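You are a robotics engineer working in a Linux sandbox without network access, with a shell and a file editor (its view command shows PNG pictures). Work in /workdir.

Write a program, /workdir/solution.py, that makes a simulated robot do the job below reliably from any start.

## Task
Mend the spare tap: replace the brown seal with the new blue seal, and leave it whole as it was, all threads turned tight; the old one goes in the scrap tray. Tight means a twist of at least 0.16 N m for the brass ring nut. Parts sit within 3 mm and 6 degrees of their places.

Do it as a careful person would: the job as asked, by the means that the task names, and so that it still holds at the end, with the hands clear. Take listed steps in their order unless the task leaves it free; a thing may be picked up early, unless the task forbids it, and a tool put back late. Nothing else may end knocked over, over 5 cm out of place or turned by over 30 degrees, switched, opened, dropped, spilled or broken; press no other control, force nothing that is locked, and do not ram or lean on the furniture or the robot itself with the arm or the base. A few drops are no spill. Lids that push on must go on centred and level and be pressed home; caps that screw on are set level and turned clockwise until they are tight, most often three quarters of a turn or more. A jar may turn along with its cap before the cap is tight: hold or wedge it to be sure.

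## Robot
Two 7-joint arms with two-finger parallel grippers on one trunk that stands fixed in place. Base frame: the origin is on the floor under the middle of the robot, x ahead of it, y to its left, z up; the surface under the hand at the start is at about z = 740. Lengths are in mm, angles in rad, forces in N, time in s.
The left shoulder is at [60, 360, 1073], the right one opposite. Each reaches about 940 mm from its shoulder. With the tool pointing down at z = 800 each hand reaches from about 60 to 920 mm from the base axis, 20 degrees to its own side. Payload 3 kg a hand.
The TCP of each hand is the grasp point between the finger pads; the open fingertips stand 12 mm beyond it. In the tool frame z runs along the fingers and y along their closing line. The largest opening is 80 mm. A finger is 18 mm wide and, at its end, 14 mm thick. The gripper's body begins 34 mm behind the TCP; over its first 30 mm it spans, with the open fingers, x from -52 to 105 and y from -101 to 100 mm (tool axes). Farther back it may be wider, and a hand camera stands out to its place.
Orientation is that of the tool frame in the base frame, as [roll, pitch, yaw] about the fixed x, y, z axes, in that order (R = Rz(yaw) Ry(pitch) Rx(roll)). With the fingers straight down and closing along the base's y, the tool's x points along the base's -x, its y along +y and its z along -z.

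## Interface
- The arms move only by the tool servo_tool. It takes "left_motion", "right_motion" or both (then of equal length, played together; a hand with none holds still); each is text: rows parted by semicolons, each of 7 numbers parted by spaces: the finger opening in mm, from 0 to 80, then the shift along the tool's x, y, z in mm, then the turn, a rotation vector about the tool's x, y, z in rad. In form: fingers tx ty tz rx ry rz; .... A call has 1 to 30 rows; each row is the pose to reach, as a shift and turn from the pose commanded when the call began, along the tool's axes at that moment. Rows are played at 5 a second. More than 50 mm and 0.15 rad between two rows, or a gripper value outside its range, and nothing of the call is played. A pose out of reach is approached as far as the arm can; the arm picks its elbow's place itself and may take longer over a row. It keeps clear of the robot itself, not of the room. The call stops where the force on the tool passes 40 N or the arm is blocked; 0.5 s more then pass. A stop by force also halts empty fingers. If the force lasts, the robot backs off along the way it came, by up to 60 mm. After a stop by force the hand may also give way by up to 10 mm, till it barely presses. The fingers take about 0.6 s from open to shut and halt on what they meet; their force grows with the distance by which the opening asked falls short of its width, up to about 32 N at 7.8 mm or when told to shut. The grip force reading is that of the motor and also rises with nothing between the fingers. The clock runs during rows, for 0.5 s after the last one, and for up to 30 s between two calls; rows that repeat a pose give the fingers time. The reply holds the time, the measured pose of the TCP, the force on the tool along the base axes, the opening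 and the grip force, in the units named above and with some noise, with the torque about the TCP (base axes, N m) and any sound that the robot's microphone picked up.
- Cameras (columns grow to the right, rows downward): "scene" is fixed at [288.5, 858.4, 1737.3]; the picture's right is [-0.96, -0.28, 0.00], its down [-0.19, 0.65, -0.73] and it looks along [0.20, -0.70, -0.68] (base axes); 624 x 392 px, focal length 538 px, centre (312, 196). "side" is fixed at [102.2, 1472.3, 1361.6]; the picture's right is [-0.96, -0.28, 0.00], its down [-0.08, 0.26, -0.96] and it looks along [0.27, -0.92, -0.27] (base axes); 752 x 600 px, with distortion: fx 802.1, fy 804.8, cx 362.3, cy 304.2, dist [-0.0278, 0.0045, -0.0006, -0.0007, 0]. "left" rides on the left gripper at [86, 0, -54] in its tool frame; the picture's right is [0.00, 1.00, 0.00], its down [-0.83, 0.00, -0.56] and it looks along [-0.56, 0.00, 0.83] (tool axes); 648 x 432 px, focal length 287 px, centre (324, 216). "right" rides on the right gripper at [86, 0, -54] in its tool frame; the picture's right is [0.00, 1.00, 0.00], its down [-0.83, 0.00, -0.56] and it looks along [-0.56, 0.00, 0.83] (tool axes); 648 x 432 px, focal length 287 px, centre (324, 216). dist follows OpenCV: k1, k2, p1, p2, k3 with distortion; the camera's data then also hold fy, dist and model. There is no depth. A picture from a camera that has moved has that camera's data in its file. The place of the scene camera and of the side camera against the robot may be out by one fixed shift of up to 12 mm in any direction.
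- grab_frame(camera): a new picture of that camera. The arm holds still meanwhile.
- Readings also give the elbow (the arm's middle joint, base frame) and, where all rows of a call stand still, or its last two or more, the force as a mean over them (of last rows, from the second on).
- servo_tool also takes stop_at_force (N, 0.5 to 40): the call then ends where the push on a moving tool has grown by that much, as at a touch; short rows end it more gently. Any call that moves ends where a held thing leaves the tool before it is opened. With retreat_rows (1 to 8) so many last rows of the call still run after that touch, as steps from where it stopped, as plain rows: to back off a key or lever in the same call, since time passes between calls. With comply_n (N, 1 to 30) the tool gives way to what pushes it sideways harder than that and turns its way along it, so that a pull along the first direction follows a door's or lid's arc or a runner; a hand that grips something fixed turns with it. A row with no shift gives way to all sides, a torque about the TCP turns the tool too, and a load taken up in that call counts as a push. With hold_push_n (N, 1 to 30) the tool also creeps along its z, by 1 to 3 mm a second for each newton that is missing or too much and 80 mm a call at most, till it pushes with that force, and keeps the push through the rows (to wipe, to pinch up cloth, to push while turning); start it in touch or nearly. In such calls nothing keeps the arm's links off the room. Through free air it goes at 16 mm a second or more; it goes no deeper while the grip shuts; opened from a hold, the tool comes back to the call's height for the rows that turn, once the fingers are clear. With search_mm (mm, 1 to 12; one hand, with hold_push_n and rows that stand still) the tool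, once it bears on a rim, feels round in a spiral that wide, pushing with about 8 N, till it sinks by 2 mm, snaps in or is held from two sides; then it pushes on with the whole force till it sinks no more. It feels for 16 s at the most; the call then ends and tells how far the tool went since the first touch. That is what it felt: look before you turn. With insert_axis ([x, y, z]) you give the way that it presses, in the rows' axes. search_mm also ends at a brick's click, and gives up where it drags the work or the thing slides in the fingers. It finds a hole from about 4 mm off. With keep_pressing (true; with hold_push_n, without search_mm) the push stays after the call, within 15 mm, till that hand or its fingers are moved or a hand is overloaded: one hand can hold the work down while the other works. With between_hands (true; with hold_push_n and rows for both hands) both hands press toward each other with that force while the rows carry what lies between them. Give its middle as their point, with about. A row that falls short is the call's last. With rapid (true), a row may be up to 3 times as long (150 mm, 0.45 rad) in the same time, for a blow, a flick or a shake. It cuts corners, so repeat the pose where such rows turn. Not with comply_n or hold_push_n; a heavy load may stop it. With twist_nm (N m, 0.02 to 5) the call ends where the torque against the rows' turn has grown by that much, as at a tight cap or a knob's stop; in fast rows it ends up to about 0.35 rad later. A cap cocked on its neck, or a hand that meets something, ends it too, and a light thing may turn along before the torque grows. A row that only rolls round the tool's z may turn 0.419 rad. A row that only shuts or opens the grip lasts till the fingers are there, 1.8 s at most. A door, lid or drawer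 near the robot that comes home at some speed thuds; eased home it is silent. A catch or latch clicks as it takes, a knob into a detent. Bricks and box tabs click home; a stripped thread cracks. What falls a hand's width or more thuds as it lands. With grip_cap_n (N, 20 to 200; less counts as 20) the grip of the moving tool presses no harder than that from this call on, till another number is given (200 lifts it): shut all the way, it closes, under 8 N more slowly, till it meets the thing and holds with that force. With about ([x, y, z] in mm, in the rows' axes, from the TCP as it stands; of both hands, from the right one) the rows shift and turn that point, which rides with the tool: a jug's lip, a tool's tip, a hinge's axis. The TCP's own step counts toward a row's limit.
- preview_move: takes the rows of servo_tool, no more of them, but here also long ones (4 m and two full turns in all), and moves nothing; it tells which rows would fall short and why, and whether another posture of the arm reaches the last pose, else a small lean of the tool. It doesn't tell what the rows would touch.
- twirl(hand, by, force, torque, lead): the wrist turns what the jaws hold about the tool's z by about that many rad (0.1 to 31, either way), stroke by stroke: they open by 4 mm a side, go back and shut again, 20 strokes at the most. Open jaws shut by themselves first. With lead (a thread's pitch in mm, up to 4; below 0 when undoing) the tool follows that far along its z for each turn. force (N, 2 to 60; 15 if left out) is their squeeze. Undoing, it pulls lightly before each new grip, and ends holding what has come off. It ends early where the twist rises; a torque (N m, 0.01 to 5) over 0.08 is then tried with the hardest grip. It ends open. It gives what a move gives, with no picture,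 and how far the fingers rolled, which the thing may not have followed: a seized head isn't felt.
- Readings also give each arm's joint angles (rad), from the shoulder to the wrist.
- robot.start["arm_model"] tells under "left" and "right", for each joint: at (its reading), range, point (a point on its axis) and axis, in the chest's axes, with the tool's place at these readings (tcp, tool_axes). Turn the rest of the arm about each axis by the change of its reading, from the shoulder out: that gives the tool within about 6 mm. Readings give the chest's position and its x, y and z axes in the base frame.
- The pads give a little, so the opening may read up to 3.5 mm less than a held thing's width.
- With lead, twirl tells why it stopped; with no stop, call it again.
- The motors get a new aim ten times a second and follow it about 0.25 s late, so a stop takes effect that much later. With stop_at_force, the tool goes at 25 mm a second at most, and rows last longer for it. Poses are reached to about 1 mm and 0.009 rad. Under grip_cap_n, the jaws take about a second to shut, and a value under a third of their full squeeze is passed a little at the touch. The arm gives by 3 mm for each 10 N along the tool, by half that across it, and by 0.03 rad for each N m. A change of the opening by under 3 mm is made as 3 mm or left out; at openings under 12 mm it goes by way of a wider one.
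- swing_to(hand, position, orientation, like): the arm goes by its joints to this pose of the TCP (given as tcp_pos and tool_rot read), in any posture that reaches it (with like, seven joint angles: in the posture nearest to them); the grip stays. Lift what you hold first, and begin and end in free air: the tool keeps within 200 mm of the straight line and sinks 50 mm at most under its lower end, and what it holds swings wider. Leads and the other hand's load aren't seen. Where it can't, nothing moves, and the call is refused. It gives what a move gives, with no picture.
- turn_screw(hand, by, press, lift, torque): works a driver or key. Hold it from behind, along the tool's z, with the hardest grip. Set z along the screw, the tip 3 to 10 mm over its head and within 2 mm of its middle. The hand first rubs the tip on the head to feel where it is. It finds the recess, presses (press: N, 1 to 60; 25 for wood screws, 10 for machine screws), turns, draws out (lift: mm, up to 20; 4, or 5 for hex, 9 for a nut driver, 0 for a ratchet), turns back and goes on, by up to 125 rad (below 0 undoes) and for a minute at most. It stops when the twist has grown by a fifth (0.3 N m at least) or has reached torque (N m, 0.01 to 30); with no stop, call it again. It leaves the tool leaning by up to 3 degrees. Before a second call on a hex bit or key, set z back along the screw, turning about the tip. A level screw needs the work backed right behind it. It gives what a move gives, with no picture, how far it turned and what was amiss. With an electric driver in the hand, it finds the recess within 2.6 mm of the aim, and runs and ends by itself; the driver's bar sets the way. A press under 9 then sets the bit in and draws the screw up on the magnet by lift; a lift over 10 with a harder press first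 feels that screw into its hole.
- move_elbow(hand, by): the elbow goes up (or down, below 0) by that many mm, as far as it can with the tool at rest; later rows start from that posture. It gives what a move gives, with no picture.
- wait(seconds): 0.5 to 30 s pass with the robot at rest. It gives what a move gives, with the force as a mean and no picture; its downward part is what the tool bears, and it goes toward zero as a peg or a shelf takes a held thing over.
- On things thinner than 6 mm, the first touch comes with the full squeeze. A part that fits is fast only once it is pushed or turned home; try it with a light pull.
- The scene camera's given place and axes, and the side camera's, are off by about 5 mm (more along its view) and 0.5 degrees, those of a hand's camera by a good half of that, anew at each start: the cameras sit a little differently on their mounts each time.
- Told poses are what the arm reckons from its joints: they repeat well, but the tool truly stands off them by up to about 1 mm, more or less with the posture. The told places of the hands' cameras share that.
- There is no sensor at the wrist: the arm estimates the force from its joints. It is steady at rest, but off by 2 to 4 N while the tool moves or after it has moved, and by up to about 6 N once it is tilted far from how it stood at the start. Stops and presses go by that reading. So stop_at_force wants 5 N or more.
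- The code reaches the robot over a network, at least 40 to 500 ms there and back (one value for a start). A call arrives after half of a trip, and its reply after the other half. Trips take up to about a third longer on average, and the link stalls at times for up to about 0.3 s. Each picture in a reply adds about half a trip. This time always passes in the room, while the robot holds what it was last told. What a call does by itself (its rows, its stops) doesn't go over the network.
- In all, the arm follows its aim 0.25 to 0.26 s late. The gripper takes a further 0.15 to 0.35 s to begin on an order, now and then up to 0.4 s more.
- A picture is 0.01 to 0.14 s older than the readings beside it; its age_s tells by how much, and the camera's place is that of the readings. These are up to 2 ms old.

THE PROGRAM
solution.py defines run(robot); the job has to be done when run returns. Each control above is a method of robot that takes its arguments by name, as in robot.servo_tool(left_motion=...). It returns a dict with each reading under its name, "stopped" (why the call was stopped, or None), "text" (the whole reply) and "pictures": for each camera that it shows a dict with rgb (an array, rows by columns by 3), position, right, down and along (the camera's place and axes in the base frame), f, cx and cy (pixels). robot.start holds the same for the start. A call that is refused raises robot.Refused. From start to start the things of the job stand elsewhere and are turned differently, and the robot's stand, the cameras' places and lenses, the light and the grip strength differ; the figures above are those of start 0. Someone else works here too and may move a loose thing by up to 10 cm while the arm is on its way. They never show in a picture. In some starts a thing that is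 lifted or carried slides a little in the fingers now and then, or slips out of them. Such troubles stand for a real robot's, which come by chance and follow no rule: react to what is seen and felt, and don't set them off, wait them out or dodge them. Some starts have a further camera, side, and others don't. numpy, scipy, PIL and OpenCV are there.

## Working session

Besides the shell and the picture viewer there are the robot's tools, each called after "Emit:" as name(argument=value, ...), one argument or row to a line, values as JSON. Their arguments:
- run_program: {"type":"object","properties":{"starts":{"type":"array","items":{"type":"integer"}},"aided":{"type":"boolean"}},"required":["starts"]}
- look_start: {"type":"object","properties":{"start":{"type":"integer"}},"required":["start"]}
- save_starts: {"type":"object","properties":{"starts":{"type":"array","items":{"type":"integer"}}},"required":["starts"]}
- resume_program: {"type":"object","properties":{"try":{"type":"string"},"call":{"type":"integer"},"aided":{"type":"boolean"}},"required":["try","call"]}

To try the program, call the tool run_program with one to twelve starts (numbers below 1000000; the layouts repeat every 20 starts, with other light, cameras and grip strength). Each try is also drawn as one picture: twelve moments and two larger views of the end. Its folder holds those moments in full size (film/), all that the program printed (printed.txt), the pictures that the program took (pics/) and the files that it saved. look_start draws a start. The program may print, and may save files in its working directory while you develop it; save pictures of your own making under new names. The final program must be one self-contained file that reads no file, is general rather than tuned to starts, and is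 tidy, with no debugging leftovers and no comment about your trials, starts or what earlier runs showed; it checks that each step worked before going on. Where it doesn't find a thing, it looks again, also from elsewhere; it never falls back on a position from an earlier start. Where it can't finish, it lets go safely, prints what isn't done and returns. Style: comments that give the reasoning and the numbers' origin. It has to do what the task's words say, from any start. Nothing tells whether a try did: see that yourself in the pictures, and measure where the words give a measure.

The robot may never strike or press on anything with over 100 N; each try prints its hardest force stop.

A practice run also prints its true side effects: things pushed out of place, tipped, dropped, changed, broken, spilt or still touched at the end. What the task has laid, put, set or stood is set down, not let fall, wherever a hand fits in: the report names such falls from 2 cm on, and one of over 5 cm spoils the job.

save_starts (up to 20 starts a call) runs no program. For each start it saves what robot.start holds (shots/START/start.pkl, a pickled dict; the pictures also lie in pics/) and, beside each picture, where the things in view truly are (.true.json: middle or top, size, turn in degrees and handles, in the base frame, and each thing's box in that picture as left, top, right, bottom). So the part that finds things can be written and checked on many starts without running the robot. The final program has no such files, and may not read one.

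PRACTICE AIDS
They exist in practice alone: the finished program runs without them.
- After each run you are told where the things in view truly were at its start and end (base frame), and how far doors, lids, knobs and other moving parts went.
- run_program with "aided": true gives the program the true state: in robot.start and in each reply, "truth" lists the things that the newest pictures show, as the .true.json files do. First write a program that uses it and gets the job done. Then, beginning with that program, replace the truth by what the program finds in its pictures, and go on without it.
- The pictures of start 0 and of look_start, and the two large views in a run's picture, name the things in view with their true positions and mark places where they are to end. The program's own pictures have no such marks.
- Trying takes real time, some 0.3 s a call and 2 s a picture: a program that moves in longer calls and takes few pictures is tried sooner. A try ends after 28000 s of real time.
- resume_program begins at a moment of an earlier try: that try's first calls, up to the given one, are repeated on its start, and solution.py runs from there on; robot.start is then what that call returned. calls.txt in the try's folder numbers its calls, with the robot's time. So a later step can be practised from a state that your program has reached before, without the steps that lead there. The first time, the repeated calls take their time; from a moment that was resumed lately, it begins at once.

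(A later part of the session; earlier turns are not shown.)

```bash
cd /workdir && cat dev/v0.py dev/data.py dev/ev.py dev/shapes.py dev/ls.py dev/mont.py dev/an.py dev/kin.py; ls runs; python dev/ls.py runs/041_start10
```

```text
import numpy as np, cv2
from scipy.spatial.transform import Rotation as Rot
from scipy.optimize import least_squares
UP=np.array([0,0,1.0])
class View:
    def __init__(self, picture, mount=np.zeros(6)):
        self.picture = picture
        self.rgb = np.asarray(picture['rgb'], np.float32)
        self.focal, self.centre = float(picture['f']), np.array([picture['cx'], picture['cy']]) - 0.5
        self.place(mount); self._edges = None
    def place(self, mount):
        told = np.array([self.picture[k] for k in ('right', 'down', 'along')], float)
        self.eye = np.array(self.picture['position'], float) + mount[:3] @ told
        self.frame = Rot.from_rotvec(mount[3:]).as_matrix().T @ told
    def project(self, points):
        local = (np.asarray(points, float) - self.eye) @ self.frame.T
        return self.centre + self.focal * local[..., :2] / np.maximum(local[..., 2:], 1.0)
    def on_level(self, pixel, z):
        ray = np.r_[(np.asarray(pixel) - self.centre) / self.focal, 1.0] @ self.frame
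        return self.eye + ray * (z - self.eye[2]) / ray[2]
    @property
    def edges(self):
        if self._edges is None: self._edges = edge_field(self.rgb)
        return self._edges
def edge_field(rgb, blur=0.8, floor=0.12):
    soft = cv2.GaussianBlur(np.sqrt(rgb + 8), (0, 0), blur)
    gx, gy = cv2.Sobel(soft, -1, 1, 0) / 8, cv2.Sobel(soft, -1, 0, 1) / 8
    xx, yy, xy = (gx * gx).mean(2), (gy * gy).mean(2), (gx * gy).mean(2)
    return np.dstack([xx - yy, 2 * xy, xx + yy])
def sample(image, pixels):
    flat = pixels.reshape(-1, 2).astype(np.float32); n = len(flat)
    grid = np.vstack([flat, np.zeros((-n % 1024, 2), np.float32)]).reshape(-1, 1024, 2)
    out = cv2.remap(image, grid, None, cv2.INTER_LINEAR, borderValue=0)
    return out.reshape(-1, *image.shape[2:])[:n].reshape(pixels.shape[:-1] + image.shape[2:])
def across(field, normals):
    nx, ny = normals[..., 0], normals[..., 1]
    return field[..., 0] * (nx * nx - ny * ny) + field[..., 1] * 2 * nx * ny
def agreement(view, pixels, normals, floor=0.15):
    f = sample(view.edges, pixels)
    return across(f, normals) / (f[..., 2] + floor ** 2)
def normals_of(view, points, tangents):
    px = view.project(points); t = view.project(points + 0.1 * tangents) - px
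    t /= np.linalg.norm(t, axis=-1, keepdims=True) + 1e-9
    return px, np.stack([t[..., 1], -t[..., 0]], -1)
def tints(rgb):
    r, g, b = np.moveaxis(cv2.GaussianBlur(rgb, (0, 0), 0.7), 2, 0); total = r + g + b + 30
    return (r - 1.5 * g) / total - np.maximum(g - b, 0) / total, (b - r) / total
def blobs(mask, least):
    n, lab, st, mid = cv2.connectedComponentsWithStats(mask.astype(np.uint8))
    return [(mid[i], st[i, 4], lab == i) for i in range(1, n) if st[i, 4] >= least]
def find_dots(view, z):
    red, blue = tints(view.rgb); out = []
    reds = blobs(red > 0.07, 6)
    for mb, ab, kb in blobs(blue > 0.14, 6):
        for mr, ar, kr in reds:
            if np.linalg.norm(mb - mr) > 2 * np.sqrt(ab + ar) or max(ab, ar) > 4 * min(ab, ar): continue
            mid = view.on_level((mb + mr) / 2, z); span = view.on_level(mr, z) - view.on_level(mb, z)
            out.append((mid, span, ab, ar))
    return out
def circle(r, z, n=72):
    a = np.arange(n) * 2 * np.pi / n
    return np.c_[r * np.cos(a), r * np.sin(a), np.full(n, z, float)], np.c_[-np.sin(a), np.cos(a), 0 * a]
def snap(view, px, nm, reach):
    steps = np.arange(-reach - 0.5, reach + 0.51, 0.5)
    f = sample(view.edges, px[:, None] + steps[:, None] * nm[:, None])
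    power = np.sqrt(np.maximum(across(f, nm[:, None]), 0))
    peak = (power[:, 1:-1] >= power[:, :-2]) & (power[:, 1:-1] > power[:, 2:])
    merit = peak * power[:, 1:-1] / (power[:, 1:-1] + 0.3) / (1 + (steps[1:-1] / reach) ** 2)
    k = merit.argmax(1) + 1; i = np.arange(len(k))
    a, b, c = power[i, k - 1], power[i, k], power[i, k + 1]
    return steps[k] + 0.25 * np.clip((a - c) / np.minimum(a - 2 * b + c, -1e-6), -1, 1), merit.max(1)
def refine_xy(view, c, P, T):
    c = c.copy()
    for reach in (3, 2, 1.5):
        px, nm = normals_of(view, c + P, T); d, w = snap(view, px, nm, reach)
        J = np.stack([((view.project(c + P + e) - px) * nm).sum(1) for e in np.eye(3)[:2]], 1); x = np.zeros(2)
        for k in range(5):
            ww = w / (1 + ((d - J @ x) / 0.7) ** 2); x = np.linalg.solve(J.T @ (J * ww[:, None]) + 1e-3 * np.eye(2), J.T @ (ww * d))
        c[:2] += x
    return c
def calibrate(views, pixels, guess, zs=0.5):
    def res(x):
        out = []
        for v, p in zip(views, pixels): v.place(x[3:]); out.append((v.project(x[:3]) - p) / 0.7)
        return np.r_[np.concatenate(out), (x[2] - guess[2]) / zs, x[3:6] / [2.5, 2.5, 5], x[6:] / 0.004]
    s = least_squares(res, np.r_[guess, np.zeros(6)], x_scale=[1] * 6 + [0.003] * 3)
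    return s.x[:3], s.x[3:], s.fun
import pickle,glob,json,cv2,numpy as np
from scipy.spatial.transform import Rotation as Rot
np.set_printoptions(precision=2, suppress=True, linewidth=200)
def loadpic(f):
    c=json.load(open(f.replace('.png','.json')))
    c={k:(np.array(v) if isinstance(v,list) else v) for k,v in c.items()}
    c['rgb']=cv2.imread(f)[:,:,::-1].copy(); return c
def run(d):
    log=pickle.load(open(d+'/log.pkl','rb'))
    fs=sorted((f for f in glob.glob(d+'/pics/*.png') if not f.split('/')[-1].startswith('000')),key=lambda f:int(f.split('/')[-1].split('_')[0]))[-len(log):]
    for f,l in zip(fs,log):
        l['file']=f
        if l['cam'] in('left','right'):
            l['at']=np.array(l['read'][l['cam']+'_tcp_pos']); l['axes']=Rot.from_euler('xyz',l['read'][l['cam']+'_tool_rot']).as_matrix(); l['gap']=l['read'][l['cam']+'_finger_gap']
    return log
def tr(l,name):
    k=[n for n in l['truth'] if name in n]
    return l['truth'][k[0]] if k else None
RUNS=[d for d in sorted(glob.glob('/workdir/runs/03[5]_*')+glob.glob('/workdir/runs/04[01]_*')) if len(glob.glob(d+'/pics/*.png'))>15]
def fixed(L):
    """attach pictures, with the told camera place moved into the frame of the TCP readings"""
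    for cam in('left','right'):
        ls=[l for l in L if l['cam']==cam]
        for l in ls: l['meta']=json.load(open(l['file'].replace('.png','.json')))
        if not ls: continue
        off=np.mean([np.array(l['meta']['position'])-l['at']-l['axes']@[86.2,0,-54] for l in ls[:8]],0)
        for l in ls: l['off']=off
    return L
def pic(l):
    p=loadpic(l['file']); p['position']=p['position']-l.get('off',0); return p
import sys,time; sys.path.insert(0,'/workdir/dev')
from data import *; from shapes import *
exec(open('/workdir/src/a_head.py').read()+open('/workdir/src/b_vision.py').read())
cal=pickle.load(open('/workdir/dev/cal.pkl','rb'))
def hd(a): return np.array([np.cos(np.radians(a)),np.sin(np.radians(a)),0])
def true_base(l,name):
    t=tr(l,name+' seal' if name=='blue' else name)
    if t is None: return None
    c=np.array(t['centre'],float)
    if name=='handle': return c-37.2*hd(t['yaw'])-[0,0,18.3]
    if name=='swivel': return c-78.2*hd(t['yaw'])-[0,0,41]
    return c-[0,0,HT[name]/2]
LOGS={d:fixed(run(d)) for d in RUNS}
def items(name,tags):
    for d,L in LOGS.items():
        for l in L:
            k=l['tag'].split(':')
            if len(k)==2 and k[0].startswith(name) and k[1] in tags and true_base(l,name) is not None:
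                yield d,l,View(loadpic(l['file']),l['off'],cal[d][0] if l['cam']=='right' else np.zeros(6))
def draw(v,shape,p,size=150,sc=2):
    P,T=outline(shape,p.base,p.axis,v.eye); px=v.project(p.base+P); c=px.mean(0).astype(int)
    im=cv2.resize(np.pad(v.rgb[:,:,::-1],((200,200),(200,200),(0,0)))[c[1]+200-size//2:c[1]+200+size//2,c[0]+200-size//2:c[0]+200+size//2].astype(np.uint8),None,fx=sc,fy=sc,interpolation=cv2.INTER_CUBIC)
    for q in px: cv2.circle(im,tuple(np.round((q-c+size//2+0.5)*sc-0.5).astype(int).tolist()),1,(0,255,0),-1)
    return im
SH=dict(
handle=[(5.75,28,0,180),(16,28,0,180),(19,24.75,30,180)],
dome=[(26,21.5,0,180),(7.5,24.4,0,180),(28.5,0,0,60)],
nut=[(24.5,17.2,0,180),(9,16.6,0,180),(24.8,0,0,60)],
slip=[(25,8,0,180),(21,8,0,180),(25.5,0.5,0,60),(21,0.5,130,180)],
blue=[(25.3,6.5,90,180),(21.3,7,0,90),(25.3,1.5,0,90),(21.3,1.5,90,180)],
swivel=[(25.5,36.5,0,180),(21.7,37,0,180),(20.7,36,0,180)],
post=[(14,0.9,0,180),(19.7,0,0,180),(4,27.9,0,180)],
)
SH['brown']=SH['blue']
HT=dict(handle=36,dome=24,nut=17,slip=8,blue=8,brown=8)
import sys,pickle,glob
d=sys.argv[1]
log=pickle.load(open(d+'/log.pkl','rb'))
fs=sorted(f for f in glob.glob(d+'/pics/*.png') if not f.split('/')[-1].startswith('000'))
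fs=fs[-len(log):]
print(' '.join('%s=%s'%(f.split('/')[-1][:-4],l['tag']) for f,l in zip(fs,log)))
import sys, cv2, numpy as np
# mont.py out cols scale files[:x0,y0,x1,y1]
out, cols, sc = sys.argv[1], int(sys.argv[2]), float(sys.argv[3])
ims=[]
for f in sys.argv[4:]:
    c=None
    if ':' in f: f,c=f.split(':'); c=[int(v) for v in c.split(',')]
    im=cv2.imread(f)
    if c: im=im[c[1]:c[3],c[0]:c[2]]
    im=cv2.resize(im,None,fx=sc,fy=sc,interpolation=cv2.INTER_CUBIC if sc>1 else cv2.INTER_AREA)
    cv2.putText(im,'/'.join(f.split('/')[-3::2])[-30:],(3,12),0,0.42,(0,255,255),1)
    ims.append(im)
h=max(i.shape[0] for i in ims); w=max(i.shape[1] for i in ims)
ims=[cv2.copyMakeBorder(i,0,h-i.shape[0],0,w-i.shape[1],0) for i in ims]
while len(ims)%cols: ims.append(np.zeros_like(ims[0]))
cv2.imwrite(out,np.vstack([np.hstack(ims[i:i+cols]) for i in range(0,len(ims),cols)]))
import sys,pickle,numpy as np,re
# changes of things that are not in hand, and in-hand slides
for d in sys.argv[1:]:
    print('==',d); log=pickle.load(open(d+'/log.pkl','rb')); last={}
    for l in log:
        for n,t in l['truth'].items():
            if 'centre' not in t or 'housing' in n or 'leaflet' in n: continue
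            c=np.array(t['centre']); key=l['tag'].split(':')[0]
            if n in last and np.linalg.norm(c-last[n])>4 and key not in n: print('   moved',n,last[n],'->',c,'at',l['tag'])
            last[n]=c
    cur=None
    for x in open(d+'/out.txt'):
        m=re.match(r'   (\w+( seal)?) +(\w+) +in hand \[(.*)\] tilt (\d+)',x)
        if m:
            v=np.array(m.group(4).split(),float)
            if cur and cur[0]==m.group(1) and m.group(3) not in('regrip','grip','hung','off','leant') and (np.linalg.norm(v-cur[1])>2.6 or abs(int(m.group(5))-cur[2])>3) and not(m.group(1)=='brown' and m.group(3) in('lifted','carried')): print('   slide',cur,x.strip())
            cur=(m.group(1),v,int(m.group(5)))
        elif x.startswith(('STOP','OFF','DROP','search')): print('  ',x.strip()[:150])
import numpy as np, pickle
from scipy.spatial.transform import Rotation as Rot
from scipy.optimize import least_squares
S=pickle.load(open('/workdir/shots/0/start.pkl','rb'))
def fk(q, side='right', pts=False):
    m=S['arm_model'][side]
    R=np.eye(3); t=np.array(S['chest position'],float); out=[]
    for qi,a,p,ax in zip(q,m['at'],m['point'],m['axis']):
        p=np.array(p); ax=np.array(ax)/np.linalg.norm(ax)
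        out.append(R@p+t)
        Ri=Rot.from_rotvec(ax*(qi-a)).as_matrix()
        t=t+R@(p-Ri@p); R=R@Ri
    P=R@np.array(m['tcp'])+t; T=R@np.array(m['tool_axes']).T
    return (P,T,out) if pts else (P,T)
def ik(p,R,q0,side='right',margin=0.05):
    rg=np.array(S['arm_model'][side]['range'])
    lo,hi=rg[:,0]+margin,rg[:,1]-margin
    q0=np.clip(q0,lo+1e-3,hi-1e-3)
    def f(q):
        P,T=fk(q,side)
        return np.r_[P-p,300*Rot.from_matrix(T@R.T).as_rotvec(),0.3*(q-q0)]
    s=least_squares(f,q0,bounds=(lo,hi),max_nfev=60)
    return s.x,np.linalg.norm(s.fun[:6])
def Rz(a): return Rot.from_rotvec([0,0,a]).as_matrix()
def Ry(a): return Rot.from_rotvec([0,a,0]).as_matrix()
DOWN=np.diag([-1.0,1,-1])
def down(yaw=0.0, pitch=0.0): return Rz(np.radians(yaw)) @ Ry(-np.radians(pitch)) @ DOWN
002_start0
003_start0
004_start0
005_start0
006_start0
007_start0
008_start0
009_start0
010_start0
011_start0
012_start0
013_start0
014_start0
015_start0
016_start0
017_start0
018_start0
019_start0
020_start0
021_start0
022_start1
023_start1
024_start1
025_start1
026_start1
027_start1
028_start1
029_start1
030_start1
031_start1
032_start1
033_start1
034_start1
035_start2
035_start3
036_start2
037_start2
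038_start2
039_start2
040_start4
040_start5
040_start6
040_start7
040_start8
040_start9
041_start10
041_start11
041_start12
041_start13
041_start14
041_start15
041_start7
041_start9
002_left=survey 004_left=fingers 007_right=survey 008_scene=survey 010_right=fingers 012_right=dot 015_right=dot 019_right=dot 021_right=dot 024_right=handle:above 027_right=handle:open 030_right=handle:grip 034_right=handle:lifted 039_right=handle:carried 044_right=handle:parked 048_right=dome:above 051_right=dome:open 054_right=dome:grip 057_right=dome:lifted 062_right=dome:carried 067_right=dome:parked 071_right=nut:above 075_right=nut:open 081_right=nut:off 085_right=nut:lifted 090_right=nut:carried 094_right=nut:parked 097_right=slip:above 101_right=slip:open 103_right=slip:grip 106_right=slip:lifted 111_right=slip:carried 115_right=slip:parked 118_right=swivel:above 122_right=swivel:open 124_right=swivel:grip 128_right=swivel:lifted 130_right=swivel:carried 132_right=swivel:peg1 135_right=swivel:peg2 138_right=swivel:pegged 141_right=swivel:parked 148_left=brown:above 150_left=brown:near 153_left=brown:open 155_left=brown:grip 158_left=brown:up 162_left=brown:hung 165_left=brown:regrip 168_left=brown:lifted 172_left=brown:carried 177_left=brown:parked 182_right=blue:above 184_right=blue:near 187_right=blue:open 189_right=blue seal:grip 191_right=blue seal:lifted 193_right=blue seal:carried 196_right=blue seal:round 199_right=blue seal:down 201_right=blue seal:searched 207_right=blue seal:leant 212_right=blue:done 216_right=swivel:search 218_right=swivel:near 223_right=swivel:regrip 226_right=swivel:lifted2 228_right=swivel:back 230_right=swivel:hover 233_right=swivel:seat 236_right=swivel:done 239_right=slip:search 241_right=slip:near 245_right=slip:regrip 249_right=slip:hover 251_right=slip:seat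 254_right=slip:done 257_right=nut:search 259_right=nut:near 263_right=nut:regrip 267_right=nut:hover 269_right=nut:seat 272_right=nut:tight 274_right=nut:tight 277_right=nut:done 280_right=dome:search 282_right=dome:near 286_right=dome:regrip 290_right=dome:hover 293_right=dome:seat 299_right=dome:done 301_right=handle:search 303_right=handle:near 307_right=handle:regrip 311_right=handle:hover 313_right=handle:seat 318_right=handle:done
```

View /workdir/start0/pics/000_scene.png

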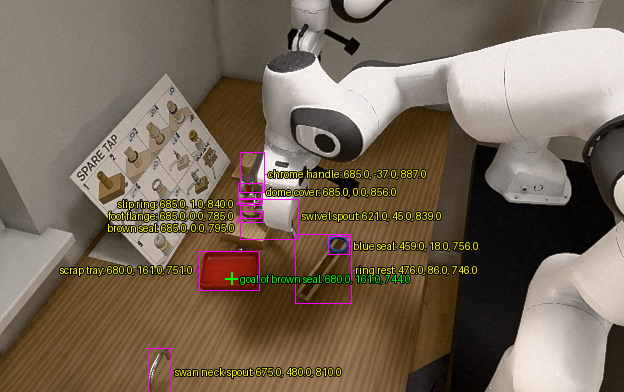

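```bash
cd /workdir && P=runs/041_start10/pics; python dev/mont.py /tmp/m.png 3 1 $P/002_left.png $P/007_right.png $P/012_right.png $P/118_right.png $P/130_right.png $P/141_right.png $P/148_left.png $P/182_right.png $P/216_right.png
```

```text
(no output)
```

View /tmp/m.png

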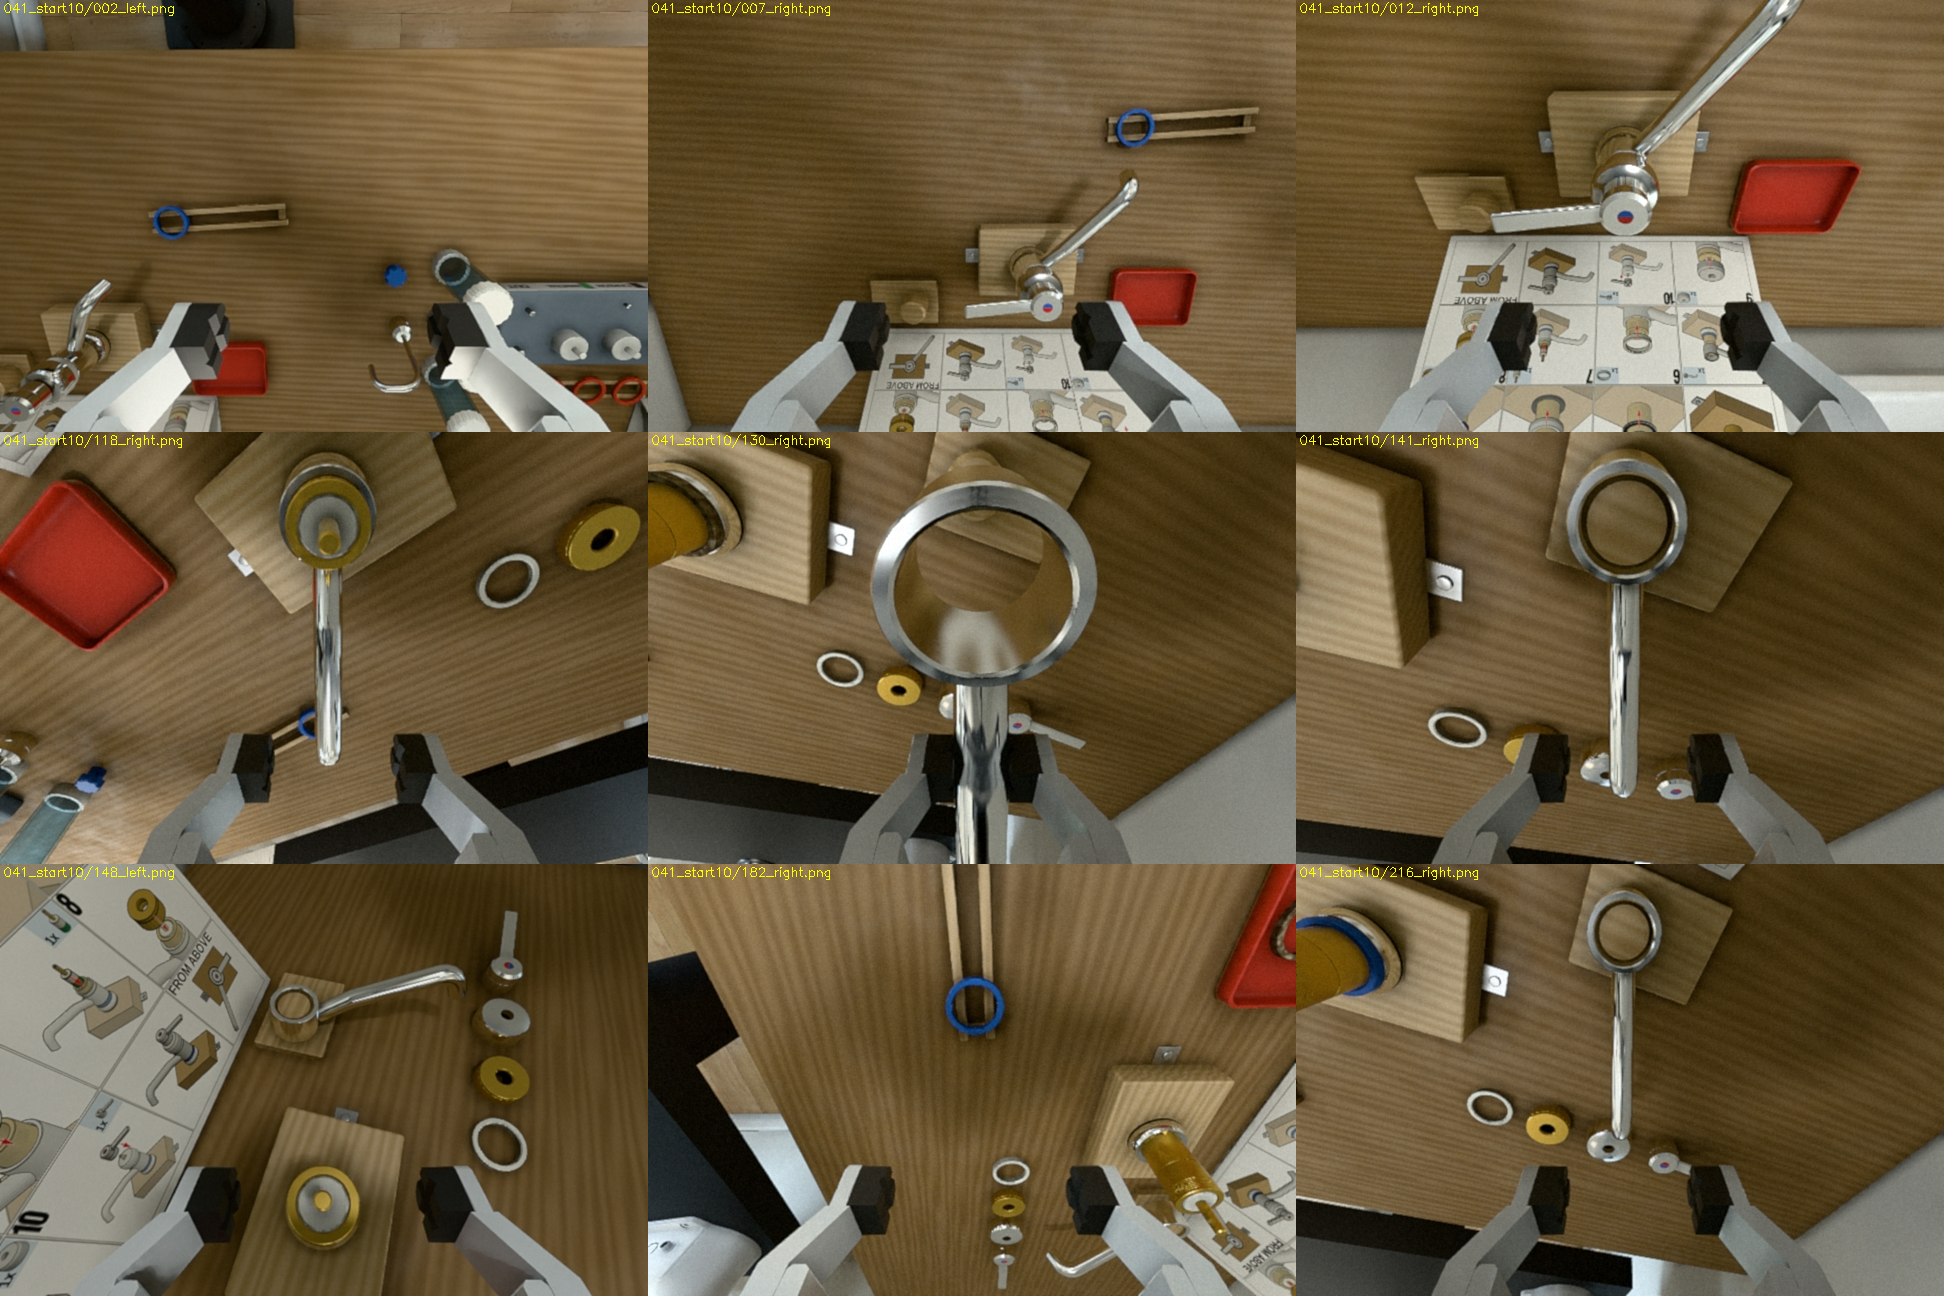

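```bash
cd /workdir && P=runs/041_start10/pics; python dev/mont.py /tmp/m.png 4 0.75 $P/150_left.png $P/153_left.png $P/155_left.png $P/158_left.png $P/162_left.png $P/165_left.png $P/168_left.png $P/172_left.png $P/177_left.png $P/187_right.png $P/189_right.png $P/193_right.png $P/196_right.png $P/201_right.png $P/207_right.png $P/212_right.png; cat runs/041_start10/out.txt
```

```text
tap [735. -50.   0.] blue [536.  96. 756.] tray [805. 160. 744.]
grip         t=31 [735.3 -50.3 888.1] [89.87  0.03 -0.  ] F [ 0.9 -0.6  1. ] gap 37.6 45.2  
   dF [ 0.1 -0.2  0.1]
   handle  grip     in hand [36.7   0.22  1.1 ] tilt 0 yaw -90.0 gap 37.6 45.2
   handle  lifted   in hand [37.   -0.12  1.  ] tilt 0 yaw -90.0 gap 37.6 44.8
   handle  carried  in hand [36.9  -0.32  0.7 ] tilt 0 yaw -90.0 gap 37.6 45.1
set          t=43 [ 584.8 -370.2  759. ] [89.87 -0.02  0.11] F [-0.4 -0.3  1.4] gap 37.6 45.0 stopped in row 6 (right hand): the force on the tool changed by as much as was asked; the  
   parked [  0. -37. 758.] 0
grip         t=58 [734.9 -50.2 860.4] [89.87  0.09  0.  ] F [1.1 0.6 0.3] gap 56.1 44.9  
   dF [-0.2  0.1 -0.1]
   dome    grip     in hand [-0.2 -0.1  4.4] tilt 0 yaw -90.0 gap 56.1 44.9
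   dome    lifted   in hand [-0.5  0.4  3.8] tilt 0 yaw -90.0 gap 56.1 45.1
   dome    carried  in hand [-0.6 -0.2  5. ] tilt 0 yaw -90.0 gap 56.1 45.0
set          t=70 [ 585.3 -295.3  756.5] [89.93  0.09  0.  ] F [ 1.9 -0.5 -0.7] gap 56.1 44.5 stopped in row 6 (right hand): the force on the tool changed by as much as was asked; the  
   parked [  0.   0. 752.] 0
twirl        t=153 [735.  -49.4 864.4] [230.19   0.38   0.4 ] F [ 0.4 -0.4 -0.4] gap 74.9 0.0  ['fingers rolled: -15.01', 'strokes: 6']
twirl        t=221 [736.4 -50.5 867.6] [144.88   0.09   0.69] F [1.2 0.  0.9] gap 73.6 0.0 the twist at the wrist rose to the torque asked for ['fingers rolled: -7.802', 'strokes: 6']
   nut     off      in hand [-1.43  0.4  10.6 ] tilt 0 yaw 40.0 gap 48.5 45.1
   nut     lifted   in hand [-1.2 -0.2 11.1] tilt 1 yaw -15.0 gap 48.5 45.1
   nut     carried  in hand [-1.29  0.71 11.1 ] tilt 1 yaw -16.0 gap 48.5 45.1
set          t=237 [ 584.4 -219.4  759.6] [89.59 -0.09  0.  ] F [ 1.7 -0.5  1.1] gap 48.5 45.3 stopped in row 5 (right hand): the force on the tool changed by as much as was asked; the  
   parked [ -1.   2. 748.] 0
grip         t=250 [735.2 -49.9 851.2] [89.59 -0.09  0.  ] F [ 1.  -0.1 -0.7] gap 49.5 44.8  
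   dF [-0.1 -0.1 -0.5]
   slip    grip     in hand [-0.9   0.21 11.2 ] tilt 2 yaw -85.0 gap 49.5 44.8
   slip    lifted   in hand [-0.6  0.2 11.5] tilt 2 yaw -85.0 gap 49.5 44.9
   slip    carried  in hand [-0.8   0.31 11.6 ] tilt 2 yaw -85.0 gap 49.5 44.4
set          t=262 [ 584.5 -148.8  756. ] [89.59 -0.03 -0.11] F [ 1.9 -0.4  0.4] gap 49.5 45.3 stopped in row 6 (right hand): the force on the tool changed by as much as was asked; the  
   parked [  0.   2. 744.] 0
grip         t=276 [683.7 -15.1 838.7] [145.68   0.32   0.11] F [1.  0.1 0.6] gap 18.8 45.7  
   swivel  grip     in hand [-17.27   0.77   0.7 ] tilt 2 yaw 146.0 gap 18.8 45.7
   swivel  lifted   in hand [-17.09  -0.23   0.1 ] tilt 0 yaw 146.0 gap 18.8 44.9
   swivel  carried  in hand [-17.06   0.45  -0.6 ] tilt 0 yaw -160.0 gap 18.8 45.1
   swivel  peg1     in hand [-17.59   0.18  -0.9 ] tilt 0 yaw -160.0 gap 18.8 45.1
   swivel  peg2     in hand [-16.97   0.82   0.7 ] tilt 0 yaw -160.0 gap 18.8 44.5
   centre [ 2.52  1.25 -0.  ]
   touch [ 758.  -250.9  793. ] [ 0.9  0.1 -2.3]
on peg       t=294 [ 758.  -250.9  793. ] [199.71   0.09  -2.52] F [ 0.9  0.1 -2.3] gap 18.8 45.1 stopped in row 15 (right hand): the force on the tool changed by as much as was asked; the 
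   swivel  pegged   in hand [-17.12   0.35   0.  ] tilt 0 yaw -160.0 gap 18.8 45.1
   parked [-75. -26. 791.] -161.0 3
at seal      t=317 [731.8 -45.6 805.6] [104.82   0.1   59.93] F [-0.1  0.6 -1.2] gap 62.0 0.0  
grip         t=320 [732.7 -44.8 806. ] [105.01  -0.1   59.93] F [3.3 1.  0. ] gap 49.2 44.4  
   dF [3.4 0.4 1.2]
   brown   grip     in hand [ 5.36  0.09 11.  ] tilt 1 yaw -89.0 gap 49.2 44.4
OFF [-2.61 -0.93 -1.2 ] t=323 [731.1 -46.1 875.8] [104.91  -0.05  59.82] F [ 0.1  0.  -1.8] gap 49.2 44.8  
   brown   up       in hand [ 5.22 -0.58  9.8 ] tilt 3 yaw -89.0 gap 49.2 44.8
   brown   hung     in hand [ 3.57 -0.18 18.9 ] tilt 42 yaw -95.0 gap 60.4 0.1
   brown   regrip   in hand [ -1.66  -0.75 -11.8 ] tilt 41 yaw -85.0 gap 49.2 44.9
   brown   lifted   in hand [-1.8   0.15 -3.4 ] tilt 42 yaw -89.0 gap 22.8 44.1
   brown   carried  in hand [ 1.56 -0.42 -3.1 ] tilt 4 yaw -86.0 gap 22.8 44.0
set          t=348 [804.2 158.7 758.6] [104.68   0.09  20.  ] F [-2.5 -1.6 -1.2] gap 22.8 43.8 stopped in row 12 (left hand): the force on the tool changed by as much as was asked; the  
   brown in tray [ -4.  -3. 748.] 0
yaw -90
blue [536.  96. 756.] 0
STOP         t=370 [537.1  96.1 764.6] [-90.39  -0.21  -0.29] F [ 1.4 -0.5 -1.1] gap 22.8 44.8 stopped in row 1 (right hand): the force on the tool passed its limit at 40 N (the reading ['stops so far: 1, the hardest at 40 N']
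grip         t=370 [537.1  96.1 764.6] [-90.39  -0.21  -0.29] F [ 1.4 -0.5 -1.1] gap 22.8 44.8 stopped in row 1 (right hand): the force on the tool passed its limit at 40 N (the reading ['stops so far: 1, the hardest at 40 N']
   blue seal grip     in hand [1.91 0.89 8.6 ] tilt 2 yaw -81.0 gap 22.8 44.8
   blue seal lifted   in hand [1.3  0.09 8.6 ] tilt 1 yaw -81.0 gap 22.4 45.3
   blue seal carried  in hand [1.  0.2 9.1] tilt 2 yaw -80.0 gap 22.4 44.8
   blue seal round    in hand [ 4.3 -0.3 10. ] tilt 0 yaw -79.0 gap 48.8 44.8
down         t=383 [735.2 -50.2 869.5] [-89.99  -0.03  -0.4 ] F [ 1.6 -0.5  0.8] gap 48.8 45.1 stopped in row 9 (right hand): the force on the tool changed by as much as was asked; the  ['stops so far: 1, the hardest at 40 N']
   blue seal down     in hand [ 4.2 -0.2 10.5] tilt 0 yaw -79.0 gap 48.8 45.1
search       t=390 [734.4 -53.3 848.6] [-89.99   0.21  -0.29] F [ 2.  -0.5  1.8] gap 48.8 45.1 stopped in row 5 (right hand): it sank and bears again, or is held from two sides; the com ['the right tool went since the first touch: [-0.8, -3.0, -20.6]', 'stops so far: 1, the hardest at 40 N']
   blue seal searched in hand [ 4.3 -0.4 10.6] tilt 0 yaw -79.0 gap 48.8 45.1
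   blue seal leant    in hand [12.5   0.46  5.  ] tilt 2 yaw -79.0 gap 48.8 44.9
seat         t=405 [734.7 -61.8 804.7] [-90.31   0.22  60.05] F [-1.2 -2.7  0.4] gap 48.8 44.7 stopped in row 18 (right hand): the force on the tool changed by as much as was asked; the ['stops so far: 1, the hardest at 40 N']
   blue [  0.   1. 795.] 0
   found [-75. -26. 791.] -161.0
   swivel  regrip   in hand [-15.35   0.37  -0.9 ] tilt 3 yaw -160.0 gap 18.8 44.8
   swivel  lifted2  in hand [-15.34   0.07  -2.3 ] tilt 3 yaw -160.0 gap 18.8 44.9
   swivel  back     in hand [-15.61   0.49  -2.1 ] tilt 1 yaw 145.0 gap 18.8 45.0
   swivel  hover    in hand [-14.79  -0.01  -2.4 ] tilt 1 yaw 145.0 gap 18.8 45.8
   centre [-0.06 -0.15 -0.  ]
   touch [683.2 -13.1 838.7] [ 0.7 -0.5 -1.7]
spout down   t=446 [683.2 -13.1 838.7] [144.83   0.21  -3.44] F [ 0.7 -0.5 -1.7] gap 18.8 45.1 stopped in row 24 (right hand): the force on the tool changed by as much as was asked; the ['stops so far: 1, the hardest at 40 N']
   swivel  seat     in hand [-15.21  -0.41  -1.3 ] tilt 1 yaw 145.0 gap 18.8 45.1
   spout [-65.  46. 838.] 145.0 2
   found slip [0. 2. 0.] -85.0
   slip    regrip   in hand [ 0.2 -0.4 11.1] tilt 0 yaw -85.0 gap 49.5 44.4
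   slip    hover    in hand [-0.1 -0.2 11.2] tilt 0 yaw -85.0 gap 49.5 45.5
   touch [735.4 -49.5 851. ] [ 1.5 -0.6  2.7]
touch        t=472 [735.4 -49.5 851. ] [89.99 -0.09  0.23] F [ 1.5 -0.6  2.7] gap 49.5 44.8 stopped in row 24 (right hand): the force on the tool changed by as much as was asked; the ['stops so far: 1, the hardest at 40 N']
   slip    seat     in hand [ 0.5 -0.6 11. ] tilt 0 yaw -85.0 gap 49.5 44.8
   done slip [  0.   1. 840.] -85.0 3
   found nut [-1.  2.  0.] -16.0
   nut     regrip   in hand [0.5 0.3 7.8] tilt 0 yaw -15.0 gap 48.8 44.9
   nut     hover    in hand [ 1.  -0.1  7.5] tilt 0 yaw -15.0 gap 48.8 45.4
   touch [734.9 -49.3 864.4] [ 1.3 -0.3  1.3]
touch        t=497 [734.9 -49.3 864.4] [90.1   0.32 -0.23] F [ 1.3 -0.3  1.3] gap 48.8 44.4 stopped in row 20 (right hand): the force on the tool changed by as much as was asked; the ['stops so far: 1, the hardest at 40 N']
   nut     seat     in hand [ 0.7 -0.1  7.4] tilt 0 yaw -15.0 gap 48.8 44.4
twirl        t=566 [734.9 -49.6 859. ] [-90.5    0.78  -0.11] F [ 1.1 -0.2  0.4] gap 73.9 0.0  ['stops so far: 1, the hardest at 40 N', 'fingers rolled: 18.85', 'strokes: 7']
   nut [735. -50. 852.] -12.0 spout 144.0
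twirl        t=591 [735.1 -49.2 859.3] [84.6  -0.09 -0.11] F [ 0.8  1.1 -0.2] gap 73.9 0.0 the twist at the wrist rose to the torque asked for ['stops so far: 1, the hardest at 40 N', 'fingers rolled: 0.017', 'strokes: 2']
   nut [735. -50. 852.] -17.0 spout 144.0
   done nut [  0.   0. 852.] -17.0 0
   found dome [0. 0. 0.] -90.0
   dome    regrip   in hand [ 0.4 -0.4  3. ] tilt 0 yaw -90.0 gap 56.1 44.9
   dome    hover    in hand [ 0.7 -0.6  3.4] tilt 0 yaw -90.0 gap 56.1 44.8
   touch [735.5 -49.9 874.9] [ 0.5  0.  -0.7]
search       t=624 [735.4 -49.2 859.8] [89.07  0.02  0.23] F [-0.4 -0.4  1.3] gap 56.1 44.8 stopped in row 5 (right hand): it sank and bears again, or is held from two sides; the com ['the right tool went since the first touch: [-0.1, 0.4, 0.1]', 'stops so far: 1, the hardest at 40 N']
touch        t=624 [735.4 -49.2 859.8] [89.07  0.02  0.23] F [-0.4 -0.4  1.3] gap 56.1 44.8 stopped in row 5 (right hand): it sank and bears again, or is held from two sides; the com ['the right tool went since the first touch: [-0.1, 0.4, 0.1]', 'stops so far: 1, the hardest at 40 N']
   dome    seat     in hand [-0.19  0.4   2.8 ] tilt 0 yaw -91.0 gap 56.1 44.8
push25       t=626 [735.1 -49.5 858.5] [89.07 -0.21  0.11] F [-11.7  -6.8  24.2] gap 56.1 44.9  ['heard: snap', 'stops so far: 1, the hardest at 40 N']
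   done dome [  0.   0. 856.] -91.0 0
   found handle [0. 0. 0.] -90.0
   handle  regrip   in hand [37.2  -0.16  0.8 ] tilt 0 yaw -90.0 gap 37.6 45.1
   handle  hover    in hand [37.6  -0.06  1.3 ] tilt 0 yaw -90.0 gap 37.6 44.8
   touch [735.2 -49.4 889.2] [1.8 0.7 0.3]
touch        t=652 [735.2 -49.4 889.2] [90.22  0.09  0.11] F [1.8 0.7 0.3] gap 37.6 45.4 stopped in row 11 (right hand): the force on the tool changed by as much as was asked; the ['stops so far: 1, the hardest at 40 N']
   handle  seat     in hand [36.6   0.34  1.2 ] tilt 0 yaw -90.0 gap 37.6 45.4
push25       t=655 [735.5 -49.6 887.7] [90.22 -0.02  0.11] F [-4.8 -4.  24.7] gap 37.6 45.0  ['heard: snap', 'stops so far: 1, the hardest at 40 N']
   done handle [  0. -37. 887.] -90.0 0
END
```

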